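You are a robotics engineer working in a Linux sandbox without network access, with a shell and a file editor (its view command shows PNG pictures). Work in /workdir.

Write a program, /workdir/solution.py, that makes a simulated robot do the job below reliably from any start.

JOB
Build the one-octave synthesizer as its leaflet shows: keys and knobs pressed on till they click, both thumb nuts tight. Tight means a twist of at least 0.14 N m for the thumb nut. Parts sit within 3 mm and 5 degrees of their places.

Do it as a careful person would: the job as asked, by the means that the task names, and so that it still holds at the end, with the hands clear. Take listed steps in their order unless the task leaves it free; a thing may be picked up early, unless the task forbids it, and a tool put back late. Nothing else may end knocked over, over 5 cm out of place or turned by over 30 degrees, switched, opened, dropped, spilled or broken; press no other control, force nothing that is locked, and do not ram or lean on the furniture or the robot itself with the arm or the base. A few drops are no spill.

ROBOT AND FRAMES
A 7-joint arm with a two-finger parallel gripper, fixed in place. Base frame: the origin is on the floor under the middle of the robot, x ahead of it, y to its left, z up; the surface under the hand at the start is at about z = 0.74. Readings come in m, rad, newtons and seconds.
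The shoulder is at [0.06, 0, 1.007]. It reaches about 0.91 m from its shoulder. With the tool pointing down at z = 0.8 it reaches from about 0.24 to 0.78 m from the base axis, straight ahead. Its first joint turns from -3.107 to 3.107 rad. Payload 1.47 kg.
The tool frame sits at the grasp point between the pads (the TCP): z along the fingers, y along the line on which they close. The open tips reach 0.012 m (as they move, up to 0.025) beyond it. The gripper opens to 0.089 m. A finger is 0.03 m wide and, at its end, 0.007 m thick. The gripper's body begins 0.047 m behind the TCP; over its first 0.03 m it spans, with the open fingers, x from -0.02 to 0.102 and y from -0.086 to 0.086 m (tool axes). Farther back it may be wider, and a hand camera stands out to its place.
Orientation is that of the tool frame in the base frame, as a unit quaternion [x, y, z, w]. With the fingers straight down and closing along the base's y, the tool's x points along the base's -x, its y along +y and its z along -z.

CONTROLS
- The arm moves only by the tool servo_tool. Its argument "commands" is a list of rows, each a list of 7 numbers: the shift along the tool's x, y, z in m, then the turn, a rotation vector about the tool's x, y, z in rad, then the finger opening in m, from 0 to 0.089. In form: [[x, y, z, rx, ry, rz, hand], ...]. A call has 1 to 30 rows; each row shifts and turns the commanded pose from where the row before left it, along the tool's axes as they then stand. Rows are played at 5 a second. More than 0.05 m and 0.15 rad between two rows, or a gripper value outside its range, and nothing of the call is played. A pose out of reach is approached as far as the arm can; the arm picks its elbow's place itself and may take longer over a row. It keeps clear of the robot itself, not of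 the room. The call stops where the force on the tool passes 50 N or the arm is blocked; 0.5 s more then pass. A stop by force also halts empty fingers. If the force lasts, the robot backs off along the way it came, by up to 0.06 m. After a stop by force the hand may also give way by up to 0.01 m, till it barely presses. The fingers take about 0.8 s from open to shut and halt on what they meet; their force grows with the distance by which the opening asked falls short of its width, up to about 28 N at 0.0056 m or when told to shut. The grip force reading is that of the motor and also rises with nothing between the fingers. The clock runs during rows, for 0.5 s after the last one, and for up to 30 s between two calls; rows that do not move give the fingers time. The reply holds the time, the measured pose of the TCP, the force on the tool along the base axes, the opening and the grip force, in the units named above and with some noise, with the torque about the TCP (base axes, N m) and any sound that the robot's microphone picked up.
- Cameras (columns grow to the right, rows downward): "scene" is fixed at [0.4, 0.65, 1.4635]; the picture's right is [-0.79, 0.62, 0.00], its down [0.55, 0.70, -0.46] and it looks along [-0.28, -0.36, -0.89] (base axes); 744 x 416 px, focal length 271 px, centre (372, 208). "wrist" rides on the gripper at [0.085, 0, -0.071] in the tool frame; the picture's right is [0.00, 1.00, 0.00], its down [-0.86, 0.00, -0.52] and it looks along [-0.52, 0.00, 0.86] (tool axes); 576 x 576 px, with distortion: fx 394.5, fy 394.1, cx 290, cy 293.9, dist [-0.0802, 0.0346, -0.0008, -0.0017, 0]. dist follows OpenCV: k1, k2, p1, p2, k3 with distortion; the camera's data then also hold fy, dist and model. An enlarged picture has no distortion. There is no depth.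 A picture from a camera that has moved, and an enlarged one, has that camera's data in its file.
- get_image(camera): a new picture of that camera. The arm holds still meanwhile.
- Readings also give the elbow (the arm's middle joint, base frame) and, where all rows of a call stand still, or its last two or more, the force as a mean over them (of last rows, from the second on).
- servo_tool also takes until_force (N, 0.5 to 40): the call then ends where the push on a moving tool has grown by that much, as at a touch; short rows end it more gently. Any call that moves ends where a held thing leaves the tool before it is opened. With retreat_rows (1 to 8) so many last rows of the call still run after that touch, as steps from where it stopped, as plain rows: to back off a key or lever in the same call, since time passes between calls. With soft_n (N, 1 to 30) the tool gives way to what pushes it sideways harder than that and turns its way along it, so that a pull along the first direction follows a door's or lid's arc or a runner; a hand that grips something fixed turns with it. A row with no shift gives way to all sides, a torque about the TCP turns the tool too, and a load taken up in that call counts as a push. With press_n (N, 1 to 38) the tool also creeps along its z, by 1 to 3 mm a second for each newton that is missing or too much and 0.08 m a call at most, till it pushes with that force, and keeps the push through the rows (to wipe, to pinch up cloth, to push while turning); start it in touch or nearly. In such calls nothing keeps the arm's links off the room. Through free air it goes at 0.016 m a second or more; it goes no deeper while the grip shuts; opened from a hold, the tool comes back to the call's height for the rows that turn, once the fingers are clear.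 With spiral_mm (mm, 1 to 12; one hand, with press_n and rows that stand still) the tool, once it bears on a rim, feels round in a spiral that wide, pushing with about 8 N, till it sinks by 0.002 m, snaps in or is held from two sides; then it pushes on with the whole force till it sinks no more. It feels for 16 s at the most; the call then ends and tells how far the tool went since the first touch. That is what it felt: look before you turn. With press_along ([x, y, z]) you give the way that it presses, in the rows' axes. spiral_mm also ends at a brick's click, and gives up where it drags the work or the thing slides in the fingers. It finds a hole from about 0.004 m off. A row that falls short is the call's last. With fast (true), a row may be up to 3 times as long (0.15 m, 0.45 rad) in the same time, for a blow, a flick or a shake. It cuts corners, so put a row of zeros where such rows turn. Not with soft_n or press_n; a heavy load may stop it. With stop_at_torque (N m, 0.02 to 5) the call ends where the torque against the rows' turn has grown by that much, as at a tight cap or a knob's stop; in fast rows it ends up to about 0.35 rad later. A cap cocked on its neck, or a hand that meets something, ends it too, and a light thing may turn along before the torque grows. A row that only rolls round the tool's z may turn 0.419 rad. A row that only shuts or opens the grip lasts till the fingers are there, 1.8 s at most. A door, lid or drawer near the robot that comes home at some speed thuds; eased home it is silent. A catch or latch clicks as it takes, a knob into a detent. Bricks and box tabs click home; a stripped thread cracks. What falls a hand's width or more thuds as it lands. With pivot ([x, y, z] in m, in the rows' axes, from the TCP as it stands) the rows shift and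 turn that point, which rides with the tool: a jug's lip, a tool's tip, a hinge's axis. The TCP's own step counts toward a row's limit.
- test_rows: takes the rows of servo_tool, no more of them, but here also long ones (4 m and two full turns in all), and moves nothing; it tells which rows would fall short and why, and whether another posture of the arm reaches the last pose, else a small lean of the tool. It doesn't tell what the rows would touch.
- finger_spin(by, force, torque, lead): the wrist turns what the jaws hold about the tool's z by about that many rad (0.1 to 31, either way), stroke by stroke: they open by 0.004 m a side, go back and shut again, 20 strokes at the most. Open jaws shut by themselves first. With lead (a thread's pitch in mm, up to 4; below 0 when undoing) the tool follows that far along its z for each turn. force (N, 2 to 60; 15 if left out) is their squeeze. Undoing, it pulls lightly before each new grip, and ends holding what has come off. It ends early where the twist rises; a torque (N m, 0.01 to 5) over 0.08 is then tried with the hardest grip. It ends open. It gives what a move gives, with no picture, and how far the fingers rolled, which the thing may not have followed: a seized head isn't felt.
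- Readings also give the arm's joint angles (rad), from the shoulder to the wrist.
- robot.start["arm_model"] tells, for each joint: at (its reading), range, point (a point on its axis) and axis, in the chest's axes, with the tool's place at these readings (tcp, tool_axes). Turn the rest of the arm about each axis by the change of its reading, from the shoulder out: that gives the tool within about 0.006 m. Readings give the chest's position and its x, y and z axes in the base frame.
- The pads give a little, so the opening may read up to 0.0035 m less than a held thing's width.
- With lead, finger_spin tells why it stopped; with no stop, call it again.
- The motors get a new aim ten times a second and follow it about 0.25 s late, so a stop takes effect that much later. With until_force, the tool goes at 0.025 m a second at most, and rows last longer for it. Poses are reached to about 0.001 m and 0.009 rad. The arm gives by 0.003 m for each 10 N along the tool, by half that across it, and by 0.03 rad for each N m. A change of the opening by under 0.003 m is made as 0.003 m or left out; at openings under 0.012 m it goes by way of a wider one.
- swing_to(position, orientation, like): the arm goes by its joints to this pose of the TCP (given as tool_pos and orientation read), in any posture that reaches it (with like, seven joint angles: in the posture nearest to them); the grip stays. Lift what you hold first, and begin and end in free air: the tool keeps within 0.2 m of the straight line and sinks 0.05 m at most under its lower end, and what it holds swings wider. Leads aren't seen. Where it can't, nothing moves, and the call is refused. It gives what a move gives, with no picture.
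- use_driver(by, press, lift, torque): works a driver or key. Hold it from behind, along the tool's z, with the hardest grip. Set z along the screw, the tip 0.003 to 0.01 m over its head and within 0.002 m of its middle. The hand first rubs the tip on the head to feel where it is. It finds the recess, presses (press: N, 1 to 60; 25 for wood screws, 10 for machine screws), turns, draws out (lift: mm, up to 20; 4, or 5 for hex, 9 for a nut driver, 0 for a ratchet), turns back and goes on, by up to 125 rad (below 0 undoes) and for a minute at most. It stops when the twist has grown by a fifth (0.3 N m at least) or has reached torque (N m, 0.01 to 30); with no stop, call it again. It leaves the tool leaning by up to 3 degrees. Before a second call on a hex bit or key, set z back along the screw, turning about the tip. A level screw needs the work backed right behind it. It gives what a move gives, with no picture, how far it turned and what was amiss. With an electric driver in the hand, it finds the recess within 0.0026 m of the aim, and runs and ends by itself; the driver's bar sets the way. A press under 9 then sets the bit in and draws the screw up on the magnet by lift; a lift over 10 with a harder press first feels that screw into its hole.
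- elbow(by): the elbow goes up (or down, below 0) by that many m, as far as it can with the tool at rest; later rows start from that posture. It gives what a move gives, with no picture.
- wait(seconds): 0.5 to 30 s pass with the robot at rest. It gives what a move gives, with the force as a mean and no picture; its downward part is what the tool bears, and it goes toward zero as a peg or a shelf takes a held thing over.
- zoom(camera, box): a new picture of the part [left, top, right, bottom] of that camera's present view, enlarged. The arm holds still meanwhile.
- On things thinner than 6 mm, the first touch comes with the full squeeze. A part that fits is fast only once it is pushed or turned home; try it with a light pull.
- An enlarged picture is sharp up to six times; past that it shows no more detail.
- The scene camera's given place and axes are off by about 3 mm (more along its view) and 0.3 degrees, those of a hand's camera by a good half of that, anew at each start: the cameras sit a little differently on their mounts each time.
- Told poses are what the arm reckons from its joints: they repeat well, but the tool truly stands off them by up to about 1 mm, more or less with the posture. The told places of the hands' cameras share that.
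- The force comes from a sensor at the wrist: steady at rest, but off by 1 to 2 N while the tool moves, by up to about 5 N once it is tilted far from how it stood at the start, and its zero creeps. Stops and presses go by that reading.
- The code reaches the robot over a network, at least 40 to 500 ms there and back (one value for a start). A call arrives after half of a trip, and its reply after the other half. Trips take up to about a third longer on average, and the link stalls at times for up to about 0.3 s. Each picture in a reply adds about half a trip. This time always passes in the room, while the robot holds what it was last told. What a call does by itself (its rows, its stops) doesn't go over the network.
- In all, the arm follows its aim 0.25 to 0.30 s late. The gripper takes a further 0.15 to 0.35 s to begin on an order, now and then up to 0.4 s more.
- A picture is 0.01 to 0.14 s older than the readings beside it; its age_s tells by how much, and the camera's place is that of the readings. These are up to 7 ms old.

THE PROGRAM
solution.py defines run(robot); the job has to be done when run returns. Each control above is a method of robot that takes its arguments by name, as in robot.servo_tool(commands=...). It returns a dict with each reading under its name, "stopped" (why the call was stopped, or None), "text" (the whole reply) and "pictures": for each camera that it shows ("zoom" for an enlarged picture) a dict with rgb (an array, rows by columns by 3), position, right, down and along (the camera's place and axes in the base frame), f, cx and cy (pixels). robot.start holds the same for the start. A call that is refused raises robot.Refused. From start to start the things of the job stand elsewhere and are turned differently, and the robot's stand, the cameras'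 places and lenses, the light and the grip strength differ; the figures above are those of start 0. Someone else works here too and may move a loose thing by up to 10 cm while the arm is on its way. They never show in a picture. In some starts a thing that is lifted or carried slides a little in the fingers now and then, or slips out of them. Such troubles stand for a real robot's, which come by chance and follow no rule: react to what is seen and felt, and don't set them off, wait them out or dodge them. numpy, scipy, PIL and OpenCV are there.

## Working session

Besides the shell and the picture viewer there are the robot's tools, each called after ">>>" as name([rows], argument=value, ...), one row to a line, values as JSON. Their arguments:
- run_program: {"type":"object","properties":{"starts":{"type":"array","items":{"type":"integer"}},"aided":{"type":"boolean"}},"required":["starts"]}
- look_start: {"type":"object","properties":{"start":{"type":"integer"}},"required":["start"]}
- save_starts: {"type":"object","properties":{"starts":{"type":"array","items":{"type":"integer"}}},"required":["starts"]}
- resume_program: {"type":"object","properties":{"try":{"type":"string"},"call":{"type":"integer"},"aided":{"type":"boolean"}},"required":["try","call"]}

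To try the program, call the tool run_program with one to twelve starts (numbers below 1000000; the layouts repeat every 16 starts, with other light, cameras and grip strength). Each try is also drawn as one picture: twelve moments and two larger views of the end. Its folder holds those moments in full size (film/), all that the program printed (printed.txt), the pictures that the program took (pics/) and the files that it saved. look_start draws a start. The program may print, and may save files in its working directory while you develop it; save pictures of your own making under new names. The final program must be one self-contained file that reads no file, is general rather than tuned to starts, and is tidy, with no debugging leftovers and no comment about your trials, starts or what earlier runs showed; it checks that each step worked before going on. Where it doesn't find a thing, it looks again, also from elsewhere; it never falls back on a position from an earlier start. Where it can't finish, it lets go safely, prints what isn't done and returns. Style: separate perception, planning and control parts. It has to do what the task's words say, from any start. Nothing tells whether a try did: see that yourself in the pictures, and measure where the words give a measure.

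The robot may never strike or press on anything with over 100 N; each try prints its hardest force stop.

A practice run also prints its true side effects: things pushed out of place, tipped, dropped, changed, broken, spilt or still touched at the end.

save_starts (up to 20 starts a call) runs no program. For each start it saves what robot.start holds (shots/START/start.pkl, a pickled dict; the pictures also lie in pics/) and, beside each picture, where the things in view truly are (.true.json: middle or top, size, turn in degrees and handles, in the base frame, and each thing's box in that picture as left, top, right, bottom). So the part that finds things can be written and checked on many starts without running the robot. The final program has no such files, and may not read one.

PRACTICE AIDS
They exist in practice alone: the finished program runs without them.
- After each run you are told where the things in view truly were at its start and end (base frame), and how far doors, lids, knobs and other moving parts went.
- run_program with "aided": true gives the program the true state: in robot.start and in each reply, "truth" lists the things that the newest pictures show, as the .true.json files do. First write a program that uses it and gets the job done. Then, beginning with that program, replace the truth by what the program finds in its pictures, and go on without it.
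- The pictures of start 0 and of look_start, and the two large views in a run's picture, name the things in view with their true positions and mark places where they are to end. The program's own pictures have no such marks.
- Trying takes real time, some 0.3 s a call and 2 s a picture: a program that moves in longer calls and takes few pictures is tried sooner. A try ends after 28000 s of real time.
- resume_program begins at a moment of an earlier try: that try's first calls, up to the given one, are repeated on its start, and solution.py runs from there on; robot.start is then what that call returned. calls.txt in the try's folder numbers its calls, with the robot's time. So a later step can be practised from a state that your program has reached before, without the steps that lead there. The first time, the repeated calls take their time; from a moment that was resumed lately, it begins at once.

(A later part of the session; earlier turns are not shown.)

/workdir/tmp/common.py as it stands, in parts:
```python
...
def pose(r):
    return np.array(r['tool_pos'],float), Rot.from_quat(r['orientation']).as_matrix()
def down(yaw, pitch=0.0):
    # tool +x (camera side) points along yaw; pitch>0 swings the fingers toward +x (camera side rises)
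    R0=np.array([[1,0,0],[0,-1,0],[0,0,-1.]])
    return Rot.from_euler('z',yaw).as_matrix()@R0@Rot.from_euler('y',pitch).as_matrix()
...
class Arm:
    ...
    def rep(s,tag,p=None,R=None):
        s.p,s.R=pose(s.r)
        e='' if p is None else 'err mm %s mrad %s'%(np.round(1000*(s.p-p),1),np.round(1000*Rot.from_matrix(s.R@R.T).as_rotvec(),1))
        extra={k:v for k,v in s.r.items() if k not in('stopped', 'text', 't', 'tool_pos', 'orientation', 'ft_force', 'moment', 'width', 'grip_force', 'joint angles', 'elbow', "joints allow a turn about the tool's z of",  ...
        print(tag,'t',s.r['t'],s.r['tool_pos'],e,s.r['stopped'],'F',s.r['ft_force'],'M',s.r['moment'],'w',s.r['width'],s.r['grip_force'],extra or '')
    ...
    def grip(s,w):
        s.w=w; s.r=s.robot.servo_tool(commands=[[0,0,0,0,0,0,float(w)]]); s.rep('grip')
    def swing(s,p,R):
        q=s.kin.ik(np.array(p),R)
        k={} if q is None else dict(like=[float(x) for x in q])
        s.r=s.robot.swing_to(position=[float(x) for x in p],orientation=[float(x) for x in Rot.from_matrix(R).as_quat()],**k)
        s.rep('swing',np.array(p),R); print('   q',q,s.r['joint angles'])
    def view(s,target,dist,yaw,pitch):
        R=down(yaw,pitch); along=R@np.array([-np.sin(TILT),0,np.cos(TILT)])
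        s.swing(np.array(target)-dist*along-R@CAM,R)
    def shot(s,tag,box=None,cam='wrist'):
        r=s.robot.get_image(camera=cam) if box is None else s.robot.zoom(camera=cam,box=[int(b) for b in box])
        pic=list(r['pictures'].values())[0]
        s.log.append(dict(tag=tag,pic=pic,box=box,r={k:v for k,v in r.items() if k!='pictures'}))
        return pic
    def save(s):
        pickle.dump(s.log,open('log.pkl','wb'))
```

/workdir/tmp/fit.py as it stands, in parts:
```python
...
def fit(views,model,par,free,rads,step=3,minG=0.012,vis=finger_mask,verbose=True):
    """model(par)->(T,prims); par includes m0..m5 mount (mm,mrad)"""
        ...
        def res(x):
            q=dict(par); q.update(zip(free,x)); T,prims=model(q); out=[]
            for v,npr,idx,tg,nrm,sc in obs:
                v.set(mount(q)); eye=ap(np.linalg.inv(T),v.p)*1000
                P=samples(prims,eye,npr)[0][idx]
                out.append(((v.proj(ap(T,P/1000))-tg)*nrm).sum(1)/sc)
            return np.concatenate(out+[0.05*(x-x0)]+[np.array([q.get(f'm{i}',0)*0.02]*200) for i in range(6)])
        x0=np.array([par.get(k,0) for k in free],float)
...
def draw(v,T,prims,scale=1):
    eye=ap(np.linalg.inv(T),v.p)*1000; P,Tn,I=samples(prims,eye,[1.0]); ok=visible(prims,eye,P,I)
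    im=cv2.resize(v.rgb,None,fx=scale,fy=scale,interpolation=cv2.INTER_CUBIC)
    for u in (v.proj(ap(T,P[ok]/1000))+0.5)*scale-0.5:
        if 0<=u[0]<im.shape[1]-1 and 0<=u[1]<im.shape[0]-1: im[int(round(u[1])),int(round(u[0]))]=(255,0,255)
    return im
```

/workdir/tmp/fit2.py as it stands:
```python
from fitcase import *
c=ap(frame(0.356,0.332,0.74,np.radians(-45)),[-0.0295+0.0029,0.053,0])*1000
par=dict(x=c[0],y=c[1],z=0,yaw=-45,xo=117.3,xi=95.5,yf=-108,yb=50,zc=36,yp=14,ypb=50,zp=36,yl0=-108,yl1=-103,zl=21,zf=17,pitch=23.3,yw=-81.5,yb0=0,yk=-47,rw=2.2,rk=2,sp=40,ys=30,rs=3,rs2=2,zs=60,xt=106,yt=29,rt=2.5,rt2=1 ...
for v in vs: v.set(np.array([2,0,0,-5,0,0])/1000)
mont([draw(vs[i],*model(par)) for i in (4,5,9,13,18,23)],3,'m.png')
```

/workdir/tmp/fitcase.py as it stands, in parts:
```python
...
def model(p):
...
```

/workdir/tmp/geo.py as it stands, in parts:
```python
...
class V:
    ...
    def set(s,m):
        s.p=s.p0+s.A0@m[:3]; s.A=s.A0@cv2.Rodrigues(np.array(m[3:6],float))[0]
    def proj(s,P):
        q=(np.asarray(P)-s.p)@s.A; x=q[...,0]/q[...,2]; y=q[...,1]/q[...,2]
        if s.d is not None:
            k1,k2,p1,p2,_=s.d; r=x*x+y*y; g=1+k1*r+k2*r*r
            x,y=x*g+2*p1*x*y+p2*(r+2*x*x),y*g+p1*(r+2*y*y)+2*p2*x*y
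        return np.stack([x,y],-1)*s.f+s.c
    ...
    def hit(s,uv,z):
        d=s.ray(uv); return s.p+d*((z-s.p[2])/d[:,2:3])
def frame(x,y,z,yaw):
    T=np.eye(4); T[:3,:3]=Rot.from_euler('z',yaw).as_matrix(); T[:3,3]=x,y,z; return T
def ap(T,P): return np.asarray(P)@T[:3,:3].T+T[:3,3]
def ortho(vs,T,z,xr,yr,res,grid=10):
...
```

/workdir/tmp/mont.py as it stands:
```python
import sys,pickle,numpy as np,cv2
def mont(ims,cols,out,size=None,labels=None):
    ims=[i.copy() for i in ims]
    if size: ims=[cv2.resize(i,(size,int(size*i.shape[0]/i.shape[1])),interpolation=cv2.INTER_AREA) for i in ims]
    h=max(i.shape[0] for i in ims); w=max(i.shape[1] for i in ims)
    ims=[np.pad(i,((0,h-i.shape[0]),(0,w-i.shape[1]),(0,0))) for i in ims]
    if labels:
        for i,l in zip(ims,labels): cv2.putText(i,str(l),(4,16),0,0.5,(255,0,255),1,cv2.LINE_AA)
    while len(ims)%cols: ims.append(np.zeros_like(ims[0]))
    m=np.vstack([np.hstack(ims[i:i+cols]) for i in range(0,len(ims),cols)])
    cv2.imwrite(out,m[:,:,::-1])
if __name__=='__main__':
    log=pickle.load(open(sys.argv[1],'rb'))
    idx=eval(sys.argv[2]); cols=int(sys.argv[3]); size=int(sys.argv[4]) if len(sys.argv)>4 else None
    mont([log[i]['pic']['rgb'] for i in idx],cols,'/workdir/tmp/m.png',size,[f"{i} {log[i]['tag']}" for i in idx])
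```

View /workdir/tmp/m.png

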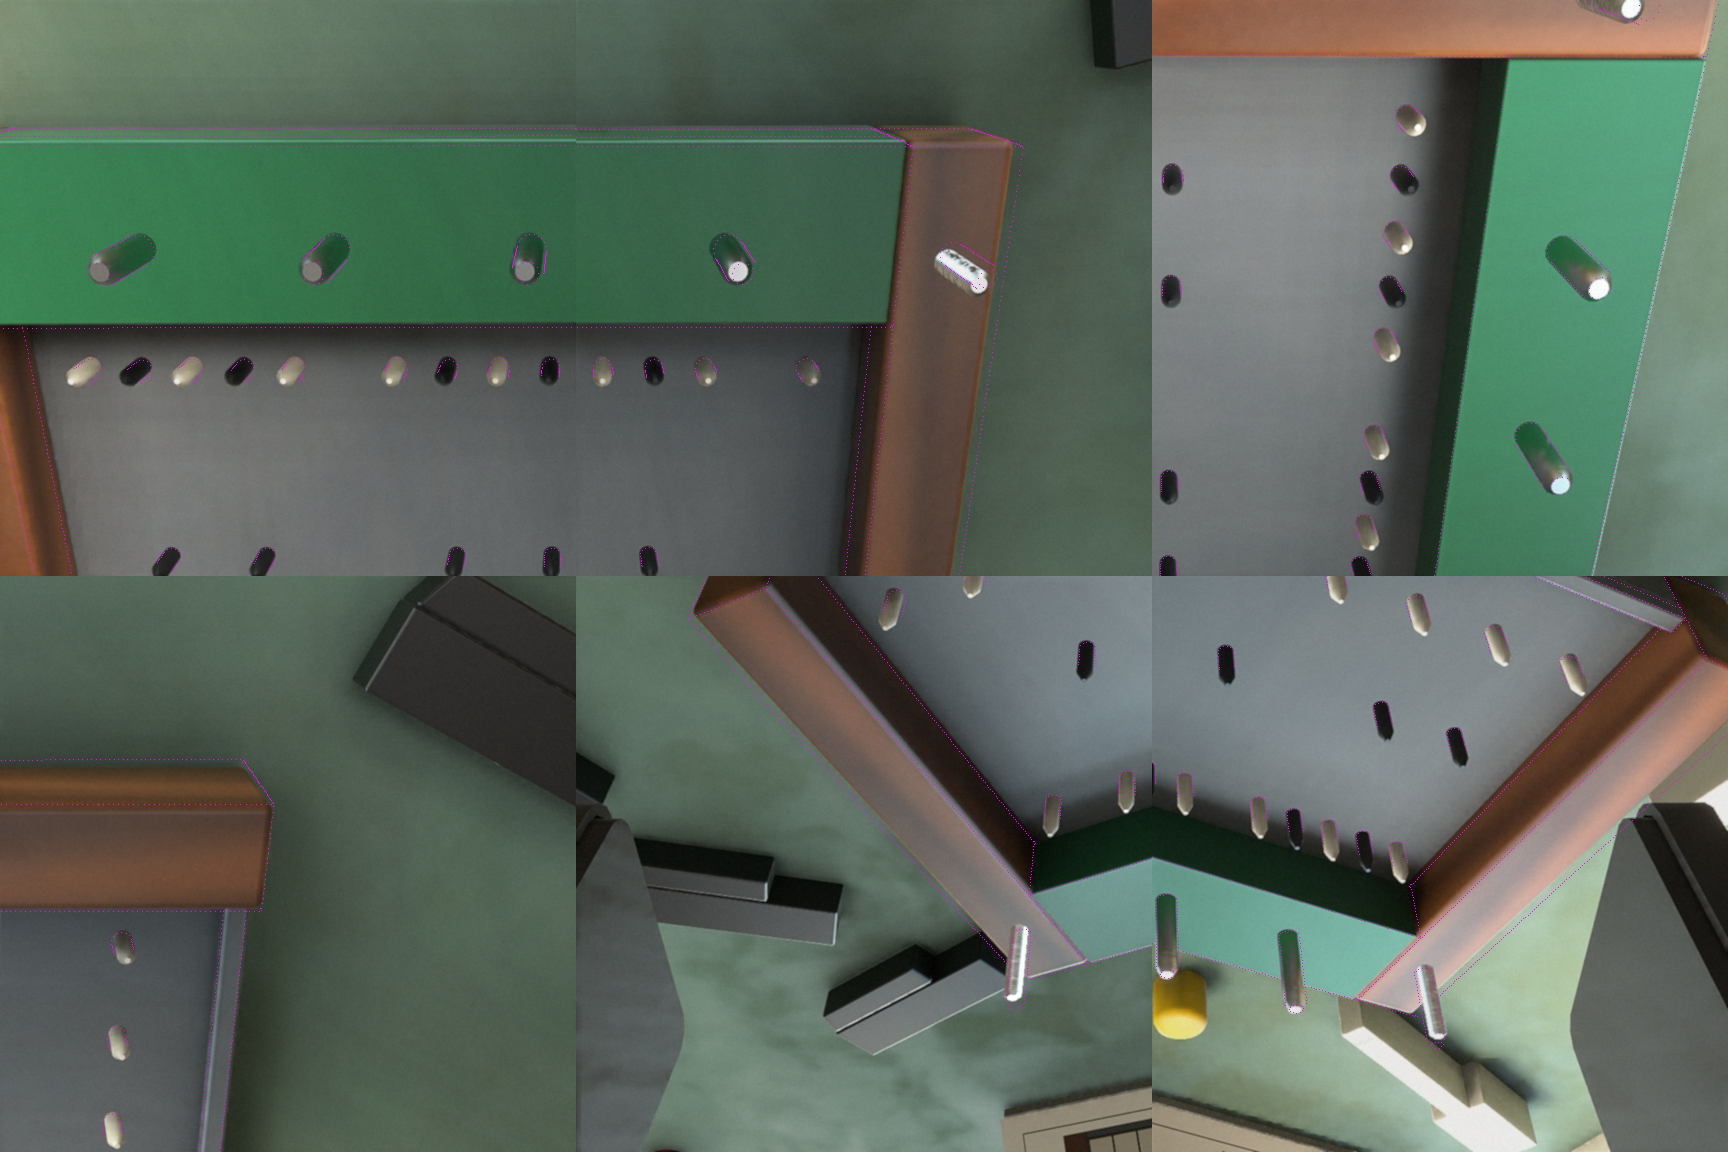

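```bash
cd /workdir && cat tmp/common.py > solution.py
cat >> solution.py <<'EOF'
def run(robot):
    a=Arm(robot)
    D=np.radians
    c=np.array([0.375,0.388,0.76])
    def look(tag,t,dist,yaw,pitch,half):
        a.view(t,dist,D(yaw),pitch)
        h=min(280,int(half/dist*394)); a.shot(tag,[290-h,294-h,290+h,294+h])
    try:
        look('case',c-[0.02,0.02,0],0.42,45,0.3,0.14)
        look('case',c,0.19,45,0.1,0.1)
        look('case',c,0.19,135,0.1,0.1)
        look('case',c,0.19,-45,0.1,0.1)
        for yaw,pitch in ((25,0.4),(115,-0.3),(-65,-0.3),(-120,-0.3)):
            look('black',[0.348,0.176,0.746],0.2,yaw,pitch,0.047)
        for yaw,pitch in ((45,0.3),(135,-0.1),(-45,-0.1)):
            look('panel',[0.607,0.066,0.746],0.33,yaw,pitch,0.13)
        for tag,t in (('eb',[0.188,0.439,0.749]),('dga',[0.071,0.537,0.749]),('end',[0.111,0.474,0.749]),('cf',[-0.038,0.544,0.749])):
            for yaw,pitch in ((80,0.4),(170,-0.1),(-10,-0.1)):
                look(tag,t,0.24,yaw,pitch,0.068)
        for yaw,pitch in ((60,0.4),(150,-0.3),(-30,-0.3)):
            look('nut',[0.205,0.294,0.747],0.2,yaw,pitch,0.025)
        for yaw,pitch in ((60,0.4),(170,-0.3),(-60,-0.3)):
            look('knob',[0.375,0.512,0.747],0.2,yaw,pitch,0.035)
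    finally:
        a.save()
EOF
cd tmp; cat >> fit2.py <<'EOF'
par.update(xo=116,xi=94.5,yp=14.7,yb=49.3,ypb=49.3,xt=105,yt=29.5,zf=17.5)
free=[k for k in par if k not in('z','m2')]
par=fit(vs,model,par,free+['m1','m4','m5'],[1.2,0.8,0.6],step=4)
pickle.dump(par,open('case.pkl','wb'))
EOF
python3 fit2.py > fit2.out 2>&1 &
cd /workdir/tmp; python3 -c "
from geo import *
log=pickle.load(open('../runs/004_start0/log.pkl','rb'))
print(V(log[0]['pic']).hit([160,66],0.75))"
```

```text
[[0.4079 0.5175 0.75  ]]
```

>>> run_program(starts=[0], aided=true)

```text
start 0: the program ran to its end; ended at 106 s after 58 calls; force stops 0; side effects: none; picture: runs/005_start0/film.png
truly, at the start (base frame, m): knob panel middle [0.607, 0.066, 0.746], turned -45.0 degrees; black piano key middle [0.47, 0.176, 0.746], turned 155.0 degrees; black piano key middle [0.521, 0.247, 0.746], turned -167.0 degrees; black piano key middle [0.554, 0.316, 0.746], turned -115.0 degrees; black piano key middle [0.768, 0.143, 0.746], turned 33.0 degrees; black piano key middle [0.348, 0.176, 0.746], turned -66.0 degrees; white cf piano key middle [0.062, 0.656, 0.749], turned -86.0 degrees; white dga piano key middle [0.071, 0.537, 0.749], turned 149.0 degrees; white eb piano key middle [0.188, 0.439, 0.749], turned -56.0 degrees; white cf piano key middle [-0.038, 0.544, 0.749], turned -50.0 degrees; white dga piano key middle [0.169, 0.725, 0.749], turned 49.0 degrees; white dga piano key middle [0.333, 0.592, 0.749], turned -160.0 degrees; white eb piano key middle [0.249, 0.668, 0.749], turned -51.0 degrees; white end piano key middle [0.111, 0.474, 0.749], turned -65.0 degrees; thumb nut middle [0.205, 0.294, 0.747], turned -45.0 degrees; thumb nut middle [0.182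, 0.538, 0.747], turned -133.0 degrees
truly, at the end (base frame, m): knob panel middle [0.607, 0.066, 0.746], turned -45.0 degrees; black piano key middle [0.521, 0.247, 0.746], turned -167.0 degrees; black piano key middle [0.554, 0.316, 0.746], turned -115.0 degrees; black piano key middle [0.768, 0.143, 0.746], turned 33.0 degrees; white cf piano key middle [0.062, 0.656, 0.749], turned -86.0 degrees; white dga piano key middle [0.071, 0.537, 0.749], turned 149.0 degrees; white eb piano key middle [0.188, 0.439, 0.749], turned -56.0 degrees; white cf piano key middle [-0.038, 0.544, 0.749], turned -50.0 degrees; white dga piano key middle [0.169, 0.725, 0.749], turned 49.0 degrees; white dga piano key middle [0.333, 0.592, 0.749], turned -160.0 degrees; white eb piano key middle [0.249, 0.668, 0.749], turned -51.0 degrees; white end piano key middle [0.111, 0.474, 0.749], turned -65.0 degrees; thumb nut middle [0.205, 0.294, 0.747], turned -45.0 degrees; thumb nut middle [0.182, 0.538, 0.747], turned -133.0 degrees; red knob middle [0.722, 0.248, 0.749], turned 101.0 degrees; yellow knob middle [0.408, 0.516, 0.749], turned -176.0 degrees
ne F [-0.2, -0.1, -0.1] M [0.0, -0.04, 0.0] w 0.0889 0.0 
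   q [ 1.3386  0.1361 -0.0244  2.1455  0.1346  0.8728  1.4017] [1.379, 0.136, -0.068, 2.147, 0.145, 0.871, 1.398]
swing t 75.4 [-0.0395, 0.5282, 0.8883] err mm [ 1.3 -0.1  0.3] mrad [-1.3  0.  -3.2] None F [-0.1, 0.2, -0.5] M [-0.01, -0.05, -0.01] w 0.0889 0.1 
   q [ 1.7124  0.1324  0.0653  2.2586 -0.3979  0.4051  0.7188] [1.578, 0.134, 0.199, 2.255, -0.433, 0.414, 0.744]
swing t 79.1 [-0.0887, 0.5536, 0.8786] err mm [ 1.1  0.5 -0. ] mrad [0.7 1.5 2.1] None F [-0.2, 0.5, -0.4] M [-0.07, -0.02, 0.0] w 0.0889 0.0 
   q [ 1.8629  0.4612  0.0052  1.6749 -0.1052  1.0535 -1.0453] [1.81, 0.463, 0.065, 1.674, -0.134, 1.056, -1.03]
swing t 83.7 [0.0144, 0.5351, 0.8786] err mm [ 0.6  0.2 -0. ] mrad [ 0.9 -3.7 -2. ] None F [-0.6, -0.2, -0.9] M [0.02, -0.1, 0.0] w 0.0889 0.1 
   q [ 1.636   0.3003 -0.0137  1.9291  0.1304  0.894   1.7167] [1.686, 0.302, -0.066, 1.929, 0.145, 0.894, 1.709]
swing t 87.1 [0.1946, 0.275, 0.846] err mm [ 0.5 -0.2 -0.4] mrad [-0.3  0.  -2.1] None F [-0.2, -0.1, -0.3] M [0.03, -0.04, 0.0] w 0.0889 0.1 
   q [ 1.0914 -0.5968  0.0434  3.121  -0.0399  0.2186  0.1221] [1.086, -0.592, 0.051, 3.119, -0.037, 0.216, 0.122]
swing t 89.9 [0.1645, 0.3189, 0.8377] err mm [0.6 1.2 0.7] mrad [-1.7 -0.6  6. ] None F [-0.2, 0.3, 0.0] M [-0.04, 0.0, 0.01] w 0.0889 0.0 
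   q [ 1.1854 -0.1525  0.2176  2.6152 -0.3457  0.8115 -0.9629] [1.176, -0.148, 0.225, 2.609, -0.346, 0.815, -0.969]
swing t 94.5 [0.2457, 0.2706, 0.8369] err mm [-0.4  0.3 -0.1] mrad [-1.3  1.7 -1.9] None F [-0.7, -0.3, -1.0] M [0.06, -0.07, -0.03] w 0.0889 0.1 
   q [ 1.0322 -0.1983 -0.218   2.6677  0.3622  0.7704  1.0692] [0.963, -0.194, -0.148, 2.665, 0.38, 0.777, 1.059]
swing t 97.4 [0.3636, 0.494, 0.8466] err mm [-0.5  0.8  0.2] mrad [-4.7  2.1  1.4] None F [0.0, 0.0, -0.4] M [0.03, -0.02, 0.02] w 0.0889 0.0 
   q [ 1.011   0.3232  0.0076  2.162   0.0356  0.2568 -0.0621] [0.998, 0.325, 0.021, 2.155, 0.019, 0.265, -0.047]
swing t 100.6 [0.3281, 0.5202, 0.837] err mm [-0.2 -0.  -0. ] mrad [-2.3 -0.1  2. ] None F [-0.7, -0.2, 0.0] M [0.05, -0.07, 0.03] w 0.0889 0.1 
   q [ 1.1334  0.494   0.0564  1.7912 -0.4357  0.8401 -1.4942] [1.098, 0.496, 0.098, 1.789, -0.459, 0.848, -1.48]
swing t 105.6 [0.3986, 0.4713, 0.8369] err mm [-0.1  0.4 -0.1] mrad [ 3.4 -2.8 -2. ] None F [-0.3, -0.1, -0.5] M [0.03, -0.07, -0.02] w 0.0889 0.0 
   q [ 0.9344  0.4587 -0.076   1.8556  0.458   0.7782  1.5942] [0.929, 0.457, -0.068, 1.859, 0.456, 0.77, 1.597]
```

```bash
cd /workdir && sleep 20; cat tmp/fit2.out; python3 tmp/mont.py runs/005_start0/log.pkl "[4,5,6,7,8,11,14,17,20,23,24,27]" 4 400
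```

```text
rad 1.2 n 6521 med 0.255
rad 0.8 n 6510 med 0.174
rad 0.6 n 6485 med 0.148
{'x': 374.85, 'y': 388.61, 'z': 0.0, 'yaw': -44.82, 'xo': 115.38, 'xi': 94.34, 'yf': -108.41, 'yb': 49.72, 'zc': 35.95, 'yp': 13.85, 'ypb': 49.72, 'zp': 36.12, 'yl0': -108.54, 'yl1': -103.65, 'zl': 22.84, 'zf': 17.31, 'pitch': 23.25, 'yw': -82.26, 'yb0': -0.51, 'yk': -47.5, 'rw': 2.02, 'rk': 1.88, 'sp': 39.55, 'ys': 29.47, 'rs': 2.89, 'rs2': 1.79, 'zs': 60.9, 'xt': 104.97, 'yt': 28.58, 'rt': 2.25, 'rt2': 2.05, 'zt': 59.32, 'm0': 2.3, 'm3': -4.76, 'm1': 0.65, 'm4': -0.31, 'm5': -1.95}
```

View /workdir/tmp/m.png

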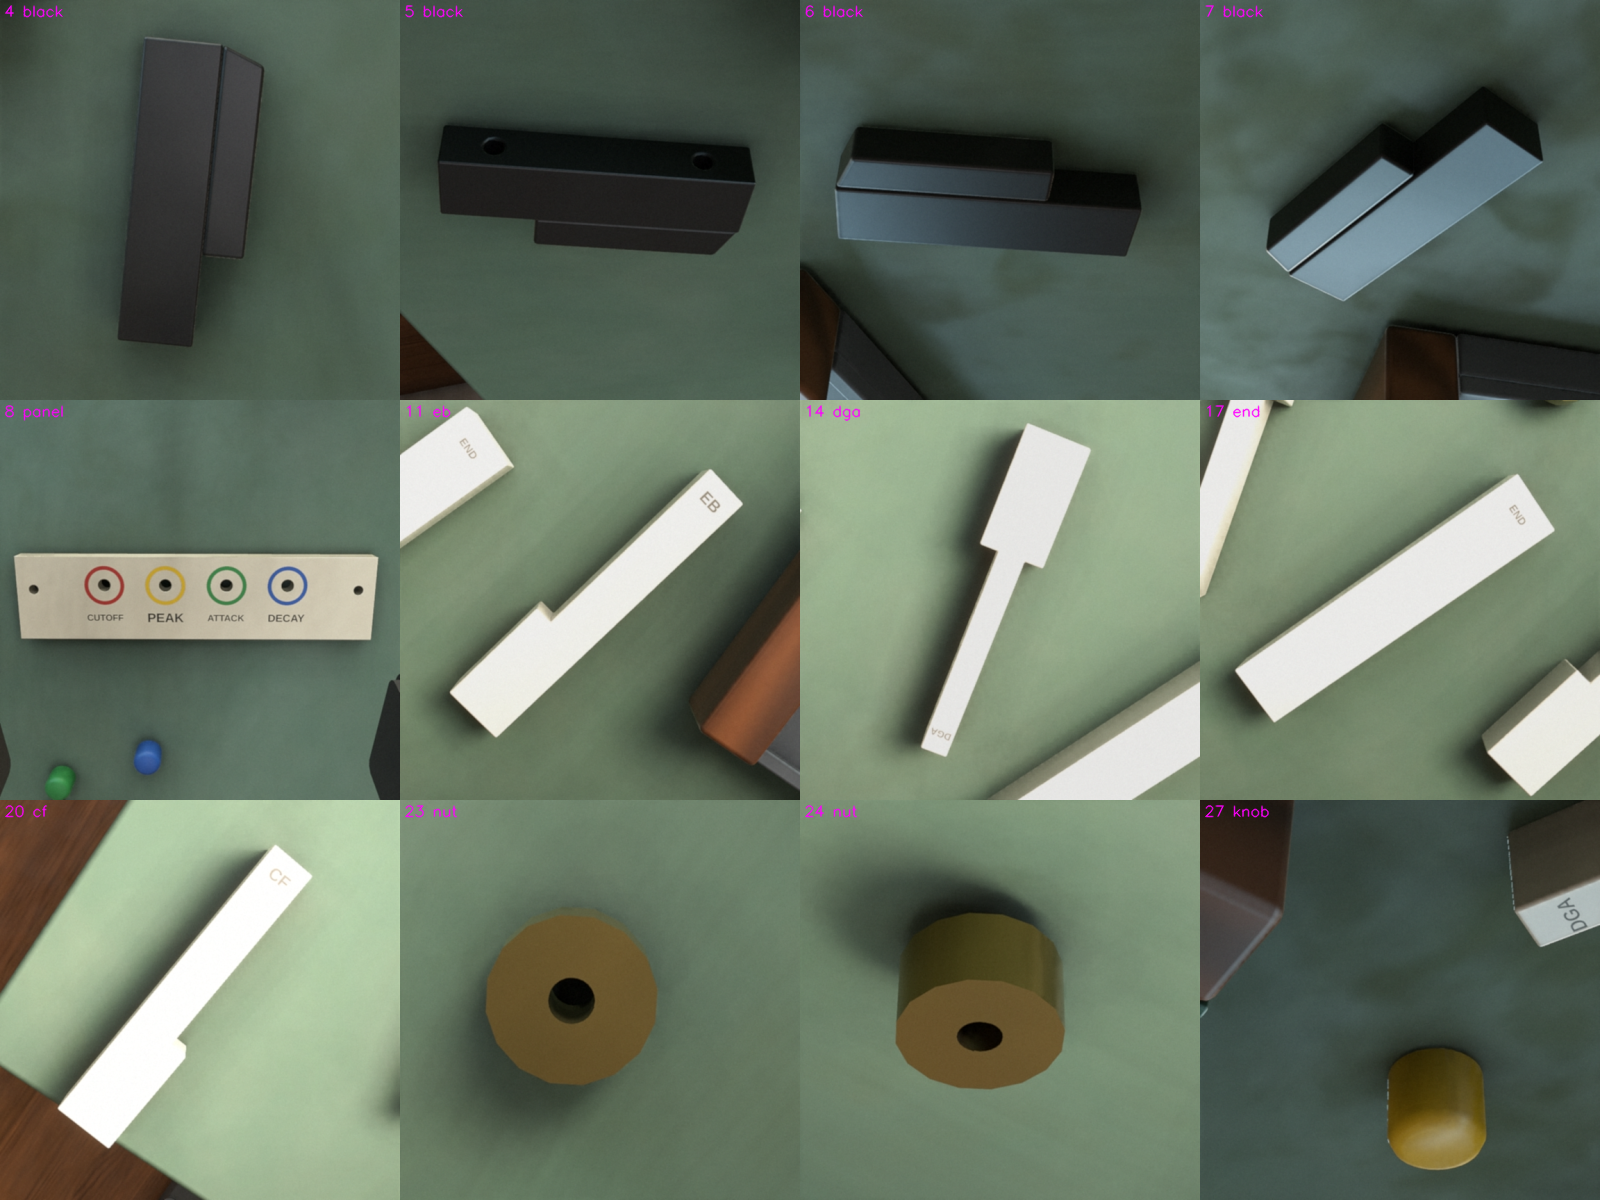

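```bash
cd /workdir/tmp && cat > fit3.py <<'EOF'
from fitcase import *
log2=pickle.load(open('../runs/005_start0/log.pkl','rb'))
par=pickle.load(open('case.pkl','rb'))
vv=[V(l['pic']) for l in log2[:4]]*2+[V(log[i]['pic']) for i in (1,2,3,4,6,7,11,12,16,17,21,22,23,26,27)]
vv=[V(v.pic) for v in vv]
free=[k for k in par if k not in('z',)]
par=fit(vv,model,par,free+['m2'],[1.2,0.8,0.6,0.5],step=4)
pickle.dump(par,open('case2.pkl','wb'))
EOF
sed -i "s/q.get(f'm{i}',0)\*0.02/q.get(f'm{i}',0)*0.004/" fit.py; time python3 fit3.py
```

```text
rad 1.2 n 10185 med 0.229
rad 0.8 n 10331 med 0.173
rad 0.6 n 10253 med 0.147
rad 0.5 n 10256 med 0.125
{'x': 375.06, 'y': 389.09, 'z': 0.0, 'yaw': -44.97, 'xo': 117.11, 'xi': 95.38, 'yf': -109.18, 'yb': 50.69, 'zc': 35.56, 'yp': 14.25, 'ypb': 50.38, 'zp': 35.93, 'yl0': -109.66, 'yl1': -104.54, 'zl': 22.66, 'zf': 17.05, 'pitch': 23.55, 'yw': -83.13, 'yb0': -0.12, 'yk': -47.95, 'rw': 2.03, 'rk': 1.88, 'sp': 40.09, 'ys': 29.93, 'rs': 2.91, 'rs2': 1.81, 'zs': 60.92, 'xt': 104.77, 'yt': 27.38, 'rt': -0.03, 'rt2': 1.46, 'zt': 64.48, 'm0': 2.85, 'm3': -2.97, 'm1': 1.18, 'm4': -2.08, 'm5': -0.0, 'm2': -3.26}
real	0m33.259s
user	0m34.268s
sys	0m0.272s
```

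```bash
cd /workdir/tmp && cat > fit4.py <<'EOF'
from fit import *
from mont import mont
log=pickle.load(open('../runs/005_start0/log.pkl','rb'))
cp=pickle.load(open('case2.pkl','rb')); M={k:v for k,v in cp.items() if k[0]=='m'}
def vs(tag): return [V(l['pic']) for l in log if l['tag']==tag]
def T(p): return frame(p['x']/1000,p['y']/1000,0.74,np.radians(p['yaw']))
ims=[]
def go(tag,model,par,fixed=(),rads=[2,1,0.6,0.4]):
    v=vs(tag); free=[k for k in par if k not in fixed]; par.update(M); print(tag)
    par=fit(v,model,par,free,rads,step=2,verbose=False); ims.append(draw(v[1],*model(par))); return par,v
pp,pv=go('panel',lambda p:(T(p),[('b',-p['l'],p['l'],-p['w'],p['w'],0,p['h'])]+[('h',(i-1.5)*p['sp'],p['ys'],p['rs'],p['h']) for i in range(4)]+[('h',i*p['xt'],p['yt'],p['rt'],p['h']) for i in(-1,1)]),dict(x=607,y=66,yaw=-45,l=117.5,w=28,h=12,sp=40,ys=7.5,rs=3.6,xt=106.5,yt=5,rt=3))
def key(p): return T(p),[('b',-p['w'],p['w'],-p['l'],p['yh'],0,p['h']),('b',p['a'],p['b'],p['yh'],p['l'],0,p['h'])]
go('eb',key,dict(x=188,y=439,yaw=-56,w=11,l=57.5,yh=-16,h=18,a=-5,b=11))
go('dga',key,dict(x=71,y=537,yaw=149,w=11,l=57.5,yh=-16,h=18,a=-5,b=5))
go('cf',key,dict(x=-38,y=544,yaw=-50,w=11,l=57.5,yh=-16,h=18,a=-11,b=5))
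ep,ev=go('end',lambda p:(T(p),[('b',-p['w'],p['w'],-p['l'],p['l'],0,p['h'])]),dict(x=111,y=474,yaw=-65,w=11,l=57.5,h=18))
go('nut',lambda p:(T(p),[('c',0,0,p['r'],0,p['h']),('h',0,0,p['r'],p['h']),('h',0,0,p['ri'],p['h'])]),dict(x=205,y=294,yaw=0,r=10,h=15,ri=2.7),['yaw'])
go('knob',lambda p:(T(p),[('c',0,0,p['r'],0,p['h'])]),dict(x=408,y=516,yaw=0,r=9,h=15),['yaw','h'])
v=vs('black'); m=np.array([M[f'm{i}'] for i in range(6)])/1000
for x in v: x.set(m)
Tb=frame(0.348,0.176,0.74,np.radians(-66))
a=ortho([v[0]],Tb,12,(-25,25),(-42,42),0.1,5)
R=Tb.copy(); R[:3,:3]=Tb[:3,:3]@np.array([[0,0,1],[1,0,0],[0,1,0.]])
b=ortho([v[1]],R,14,(-42,42),(-5,18),0.1,5); c=ortho([v[2]],R,-14,(-42,42),(-5,18),0.1,5)
g=lambda i:(255*(i/255.)**0.6).astype(np.uint8)
mont([g(a),g(np.vstack([b,c]))],2,'m2.png')
mont(ims,4,'m.png',400)
EOF
time python3 fit4.py
```

```text
panel
{'x': 606.94, 'y': 66.57, 'yaw': -45.11, 'l': 117.51, 'w': 28.15, 'h': 12.81, 'sp': 39.87, 'ys': 9.49, 'rs': 2.85, 'xt': 106.54, 'yt': 6.1, 'rt': 2.82, 'm0': 2.85, 'm3': -2.97, 'm1': 1.18, 'm4': -2.08, 'm5': -0.0, 'm2': -3.26}
eb
{'x': 188.11, 'y': 439.18, 'yaw': -56.06, 'w': 11.33, 'l': 57.07, 'yh': -15.62, 'h': 18.56, 'a': -4.77, 'b': 11.33, 'm0': 2.85, 'm3': -2.97, 'm1': 1.18, 'm4': -2.08, 'm5': -0.0, 'm2': -3.26}
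dga
{'x': 70.9, 'y': 537.1, 'yaw': 148.68, 'w': 11.25, 'l': 57.41, 'yh': -15.51, 'h': 19.51, 'a': -4.74, 'b': 4.79, 'm0': 2.85, 'm3': -2.97, 'm1': 1.18, 'm4': -2.08, 'm5': -0.0, 'm2': -3.26}
cf
{'x': -37.73, 'y': 543.97, 'yaw': -49.81, 'w': 11.28, 'l': 57.31, 'yh': -16.17, 'h': 19.07, 'a': -11.29, 'b': 4.73, 'm0': 2.85, 'm3': -2.97, 'm1': 1.18, 'm4': -2.08, 'm5': -0.0, 'm2': -3.26}
end
{'x': 111.62, 'y': 473.92, 'yaw': -65.32, 'w': 11.26, 'l': 57.3, 'h': 18.79, 'm0': 2.85, 'm3': -2.97, 'm1': 1.18, 'm4': -2.08, 'm5': -0.0, 'm2': -3.26}
nut
{'x': 205.02, 'y': 294.27, 'yaw': 0.0, 'r': 10.39, 'h': 15.96, 'ri': 2.8, 'm0': 2.85, 'm3': -2.97, 'm1': 1.18, 'm4': -2.08, 'm5': -0.0, 'm2': -3.26}
knob
{'x': 408.28, 'y': 516.07, 'yaw': 0.0, 'r': 9.4, 'h': 15.0, 'm0': 2.85, 'm3': -2.97, 'm1': 1.18, 'm4': -2.08, 'm5': -0.0, 'm2': -3.26}
real	0m2.208s
user	0m2.513s
sys	0m0.181s
```

View /workdir/tmp/m2.png

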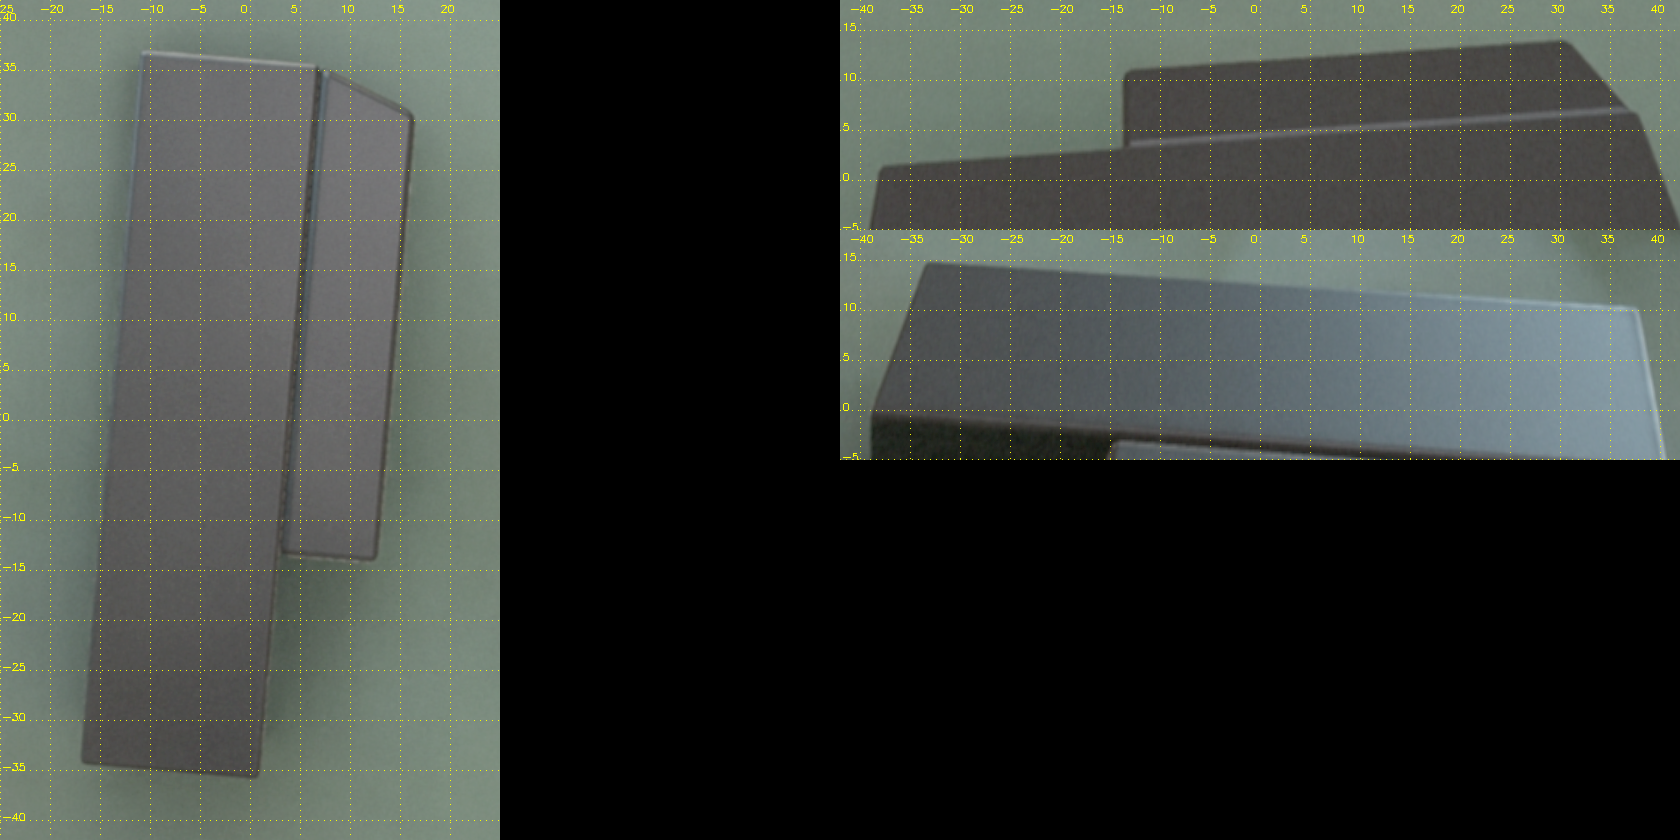

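```bash
cd /workdir/tmp && cat > fit5.py <<'EOF'
from fit import *
from mont import mont
log=pickle.load(open('../runs/005_start0/log.pkl','rb'))
cp=pickle.load(open('case2.pkl','rb')); M={k:v for k,v in cp.items() if k[0]=='m'}; m=np.array([M[f'm{i}'] for i in range(6)])/1000
v=[V(l['pic']) for l in log if l['tag']=='black']
def model(p):
    T=frame(p['x']/1000,p['y']/1000,0.74+p['z']/1000,np.radians(p['yaw']))
    return T,[('b',-14,-14+p['hb'],-p['l'],p['l'],0,p['t']),('b',-14+p['hb'],p['hc'],p['yc'],p['yd'],p['e'],p['t']-p['e'])]
par=dict(x=348,y=176,z=0.7,yaw=-70.8,hb=18,l=35.7,t=12,hc=14,yc=-13.5,yd=32,e=0.3); free=[k for k in par if k not in('z','yd')]; par.update(M)
par=fit(v,model,par,free,[1.5,1,.6,.4],step=2,verbose=False,minG=0.006)
Tb=model(par)[0]
R=Tb.copy(); R[:3,:3]=Tb[:3,:3]@np.array([[0,0,1],[1,0,0],[0,1,0.]])
g=lambda i:np.clip(255*(i/120.)**0.6,0,255).astype(np.uint8)
b=ortho([v[1]],R,-14,(-40,40),(-3,15),0.06,2); c=ortho([v[2]],R,14,(-40,40),(-3,15),0.06,2)
# case: side elevations through the pins and the stud
log1=pickle.load(open('../runs/004_start0/log.pkl','rb'))
Tc=frame(cp['x']/1000,cp['y']/1000,0.74,np.radians(cp['yaw'])); Rx=Tc.copy(); Rx[:3,:3]=Tc[:3,:3]@np.array([[1,0,0],[0,0,-1],[0,1,0.]])
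vs=[V(l['pic'],m) for l in log1[:30]]
d=ortho(vs[25:30],Rx,83,(-40,40),(12,32),0.06,2)
ev=[V(l['pic'],m) for l in log if l['tag']=='end']; Te=frame(0.11162,0.47392,0.74,np.radians(-65.32))
e=np.rot90(ortho(ev[:1],Te,18.7,(-14,14),(30,60),0.1,5),0)
cv2.imwrite('m2.png',np.vstack([g(b),g(c),d,np.pad(e,((0,0),(0,d.shape[1]-e.shape[1]),(0,0)))])[:,:,::-1])
# stud tips by triangulation
def res(x):
    out=[]
    for vv,u in obs: out+=list(vv.proj(ap(Tc,x/1000))-u)
    return out
for sx in(-1,1):
    obs=[]
    for vv in vs:
        if vv.d is not None: continue
        u=vv.proj(ap(Tc,np.array([sx*106.5,27,60])/1000))
        if (u>30).all() and (u<546).all(): print(sx,vs.index(vv),u)
EOF
python3 fit5.py
```

```text
{'x': 348.59, 'y': 176.26, 'z': 0.7, 'yaw': -70.76, 'hb': 17.76, 'l': 35.46, 't': 11.97, 'hc': 13.38, 'yc': -13.17, 'yd': 32.0, 'e': 0.83, 'm0': 2.85, 'm3': -2.97, 'm1': 1.18, 'm4': -2.08, 'm5': -0.0, 'm2': -3.26}
-1 18 [277.8089 523.3444]
-1 29 [286.5709 462.3631]
1 2 [402.2209 160.7055]
1 7 [404.0331 284.5633]
1 14 [307.7947 385.4523]
1 16 [131.4514 324.1475]
1 23 [436.7047 423.3626]
1 28 [124.1149 260.2623]
```

View /workdir/tmp/m2.png

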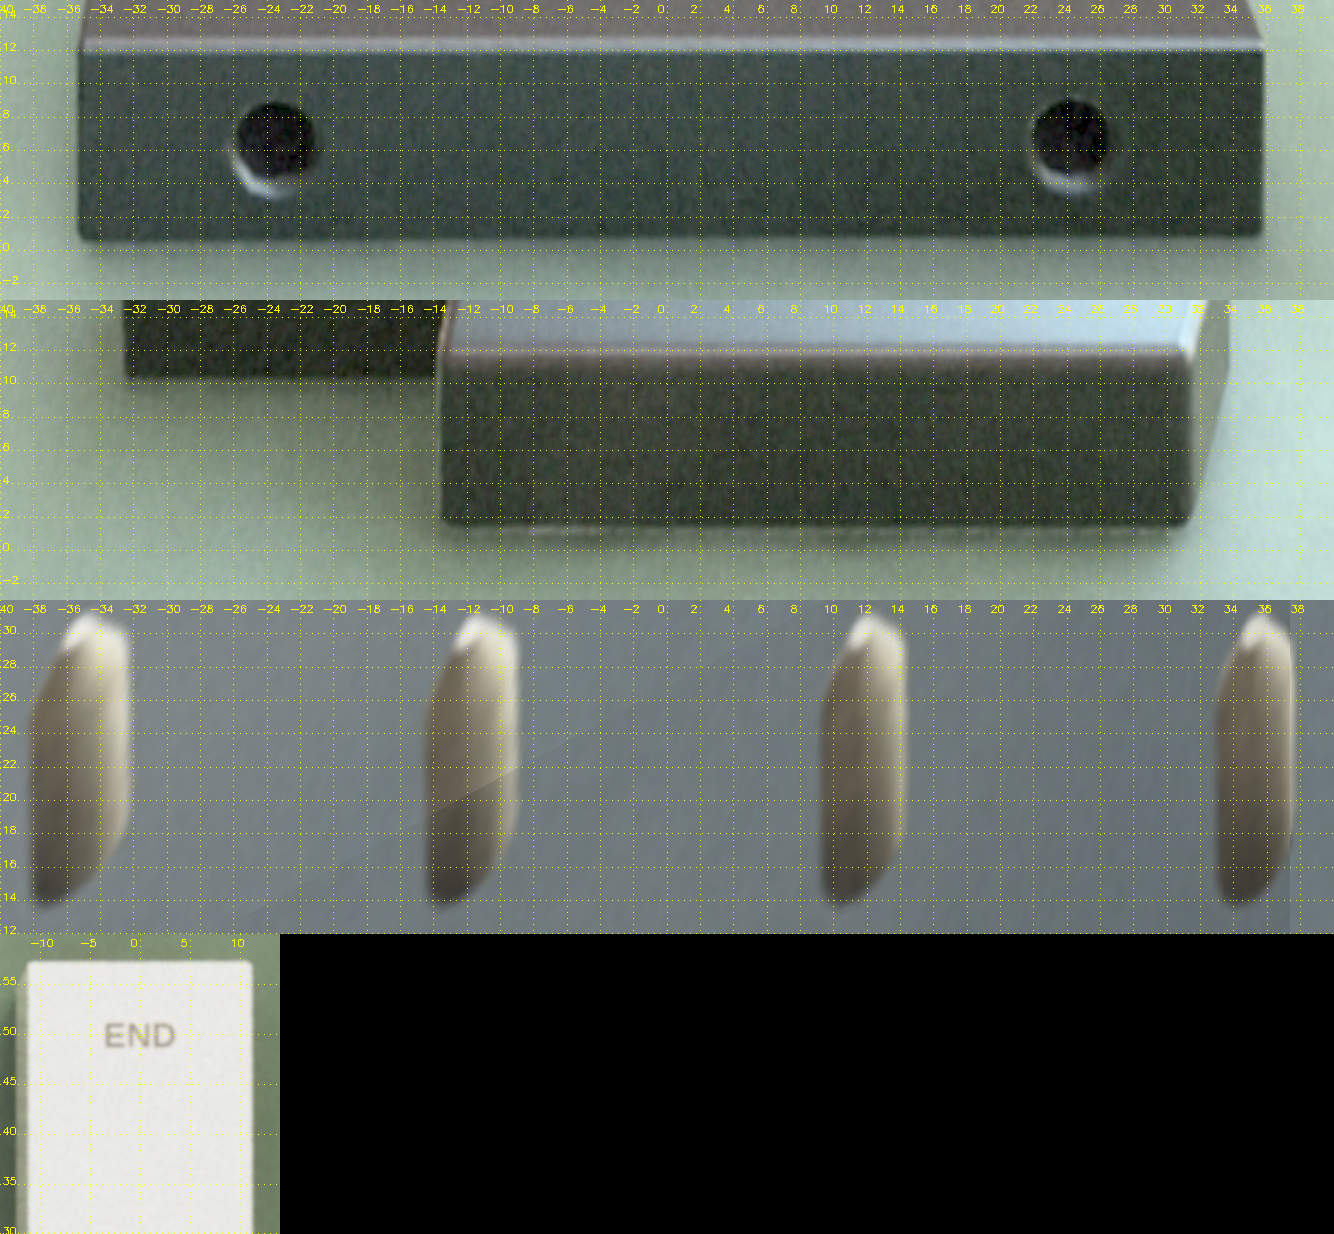

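```bash
cd /workdir/tmp && cat > fit6.py <<'EOF'
from fit import *
from mont import mont
log=pickle.load(open('../runs/005_start0/log.pkl','rb'))
cp=pickle.load(open('case2.pkl','rb')); M={k:v for k,v in cp.items() if k[0]=='m'}; m=np.array([M[f'm{i}'] for i in range(6)])/1000
v=[V(l['pic'],m) for l in log if l['tag']=='panel']
Tp=frame(0.60694,0.06657,0.74,np.radians(-45.11))
a=np.hstack([ortho(v[:1],Tp,12.8,(-120,-5),(-30,30),0.15,5),ortho(v[:1],Tp,12.8,(45,120),(-30,30),0.15,5)])
log1=pickle.load(open('../runs/004_start0/log.pkl','rb'))
Tc=frame(cp['x']/1000,cp['y']/1000,0.74,np.radians(cp['yaw']))
vs=[V(l['pic'],m) for l in log1[:30]]
b=np.hstack([ortho([vs[i]],Tc,62,(97,116),(18,37),0.075,2) for i in (2,7,14,16,23)])
kv=[V(l['pic'],m) for l in log if l['tag']=='knob']
W=max(a.shape[1],b.shape[1])
cv2.imwrite('m2.png',np.vstack([np.pad(e,((0,0),(0,W-e.shape[1]),(0,0))) for e in (a,b)])[:,:,::-1])
EOF
python3 fit6.py
```

```text
(no output)
```

View /workdir/tmp/m2.png

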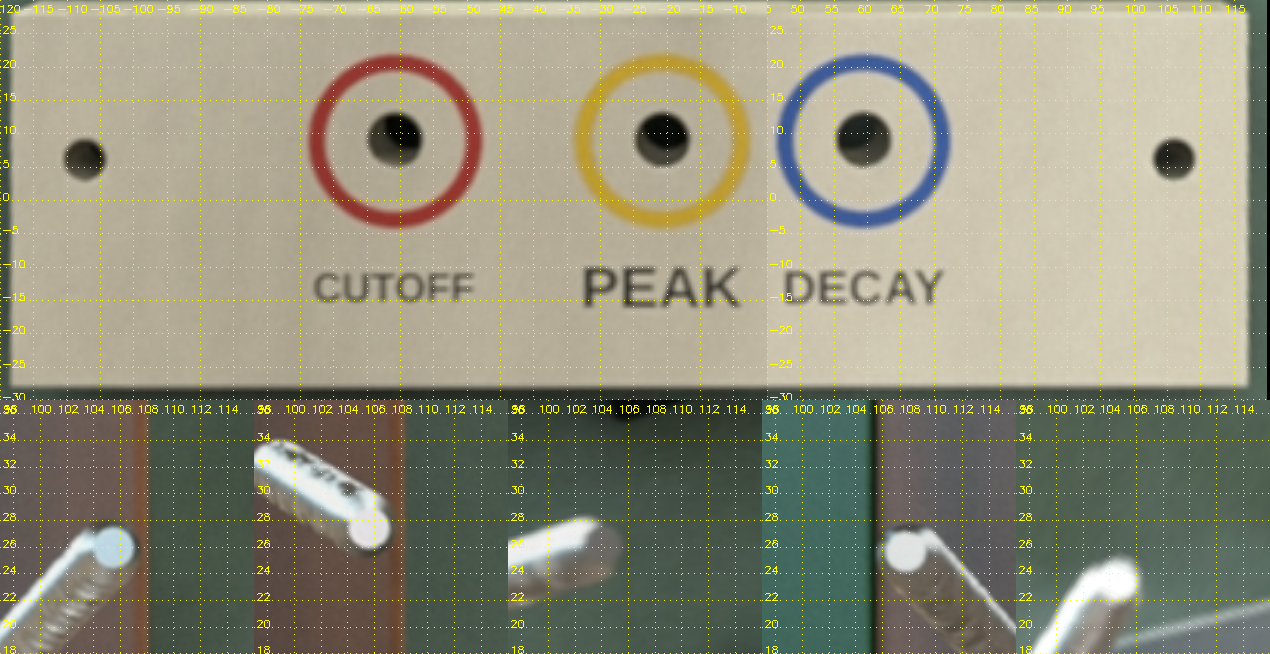

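```bash
cd /workdir
cat tmp/common.py > solution.py
cat >> solution.py <<'EOF'
import sys
def run(robot):
    sys.stdout=open('out.txt','w')
    a=Arm(robot)
    D=np.radians
    p=np.array([0.33,0.34,0.85]); R=down(D(45))
    a.swing(p+[0,0,0.05],R)
    def step(row,n=1,still=0,**k):
        r=robot.servo_tool(commands=[list(row)+[0.03]]*n+[[0]*6+[0.03]]*still,**k)
        pp,RR=pose(r); print(np.round(np.array(row)*1000*n,1),'->',np.round(1000*R.T@(pp-p),1),np.round(1000*Rot.from_matrix(R.T@RR).as_rotvec(),0),r['joint angles'])
    step([0,0,0.01,0,0,0],5)
    for ax,d in ((0,0.0003),(1,0.0003),(5,0.002)):
        for sg in (1,)*5+(-1,)*8+(1,)*3:
            row=[0]*6; row[ax]=sg*d; step(row)
        print()
    for i in range(3):
        step([0,0,0.005,0,0,0],3); step([0,0,0.005,0,0,0],3); step([0,0,-0.01,0,0,0],3)
    for i in range(2):
        step([0,0.01,0,0,0,0]);step([0,-0.01,0,0,0,0]);step([0,0,0.005,0,0,0],3);step([0,0,-0.005,0,0,0],3);step([0,-0.01,0,0,0,0]);step([0,0.01,0,0,0,0]); step([0,0,0.005,0,0,0],3);step([0,0,-0.005,0,0,0],3)
    a.r=robot.wait(seconds=0.5); a.rep('w')
    a.swing(np.array([0.3,0.42,1.1]),down(D(-35),0.3))
    a.grip(0.012)
    a.shot('scene',cam='scene')
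    a.shot('f',[190,280,390,480])
    a.save()
    sys.stdout.flush()
EOF
```

```text
(no output)
```

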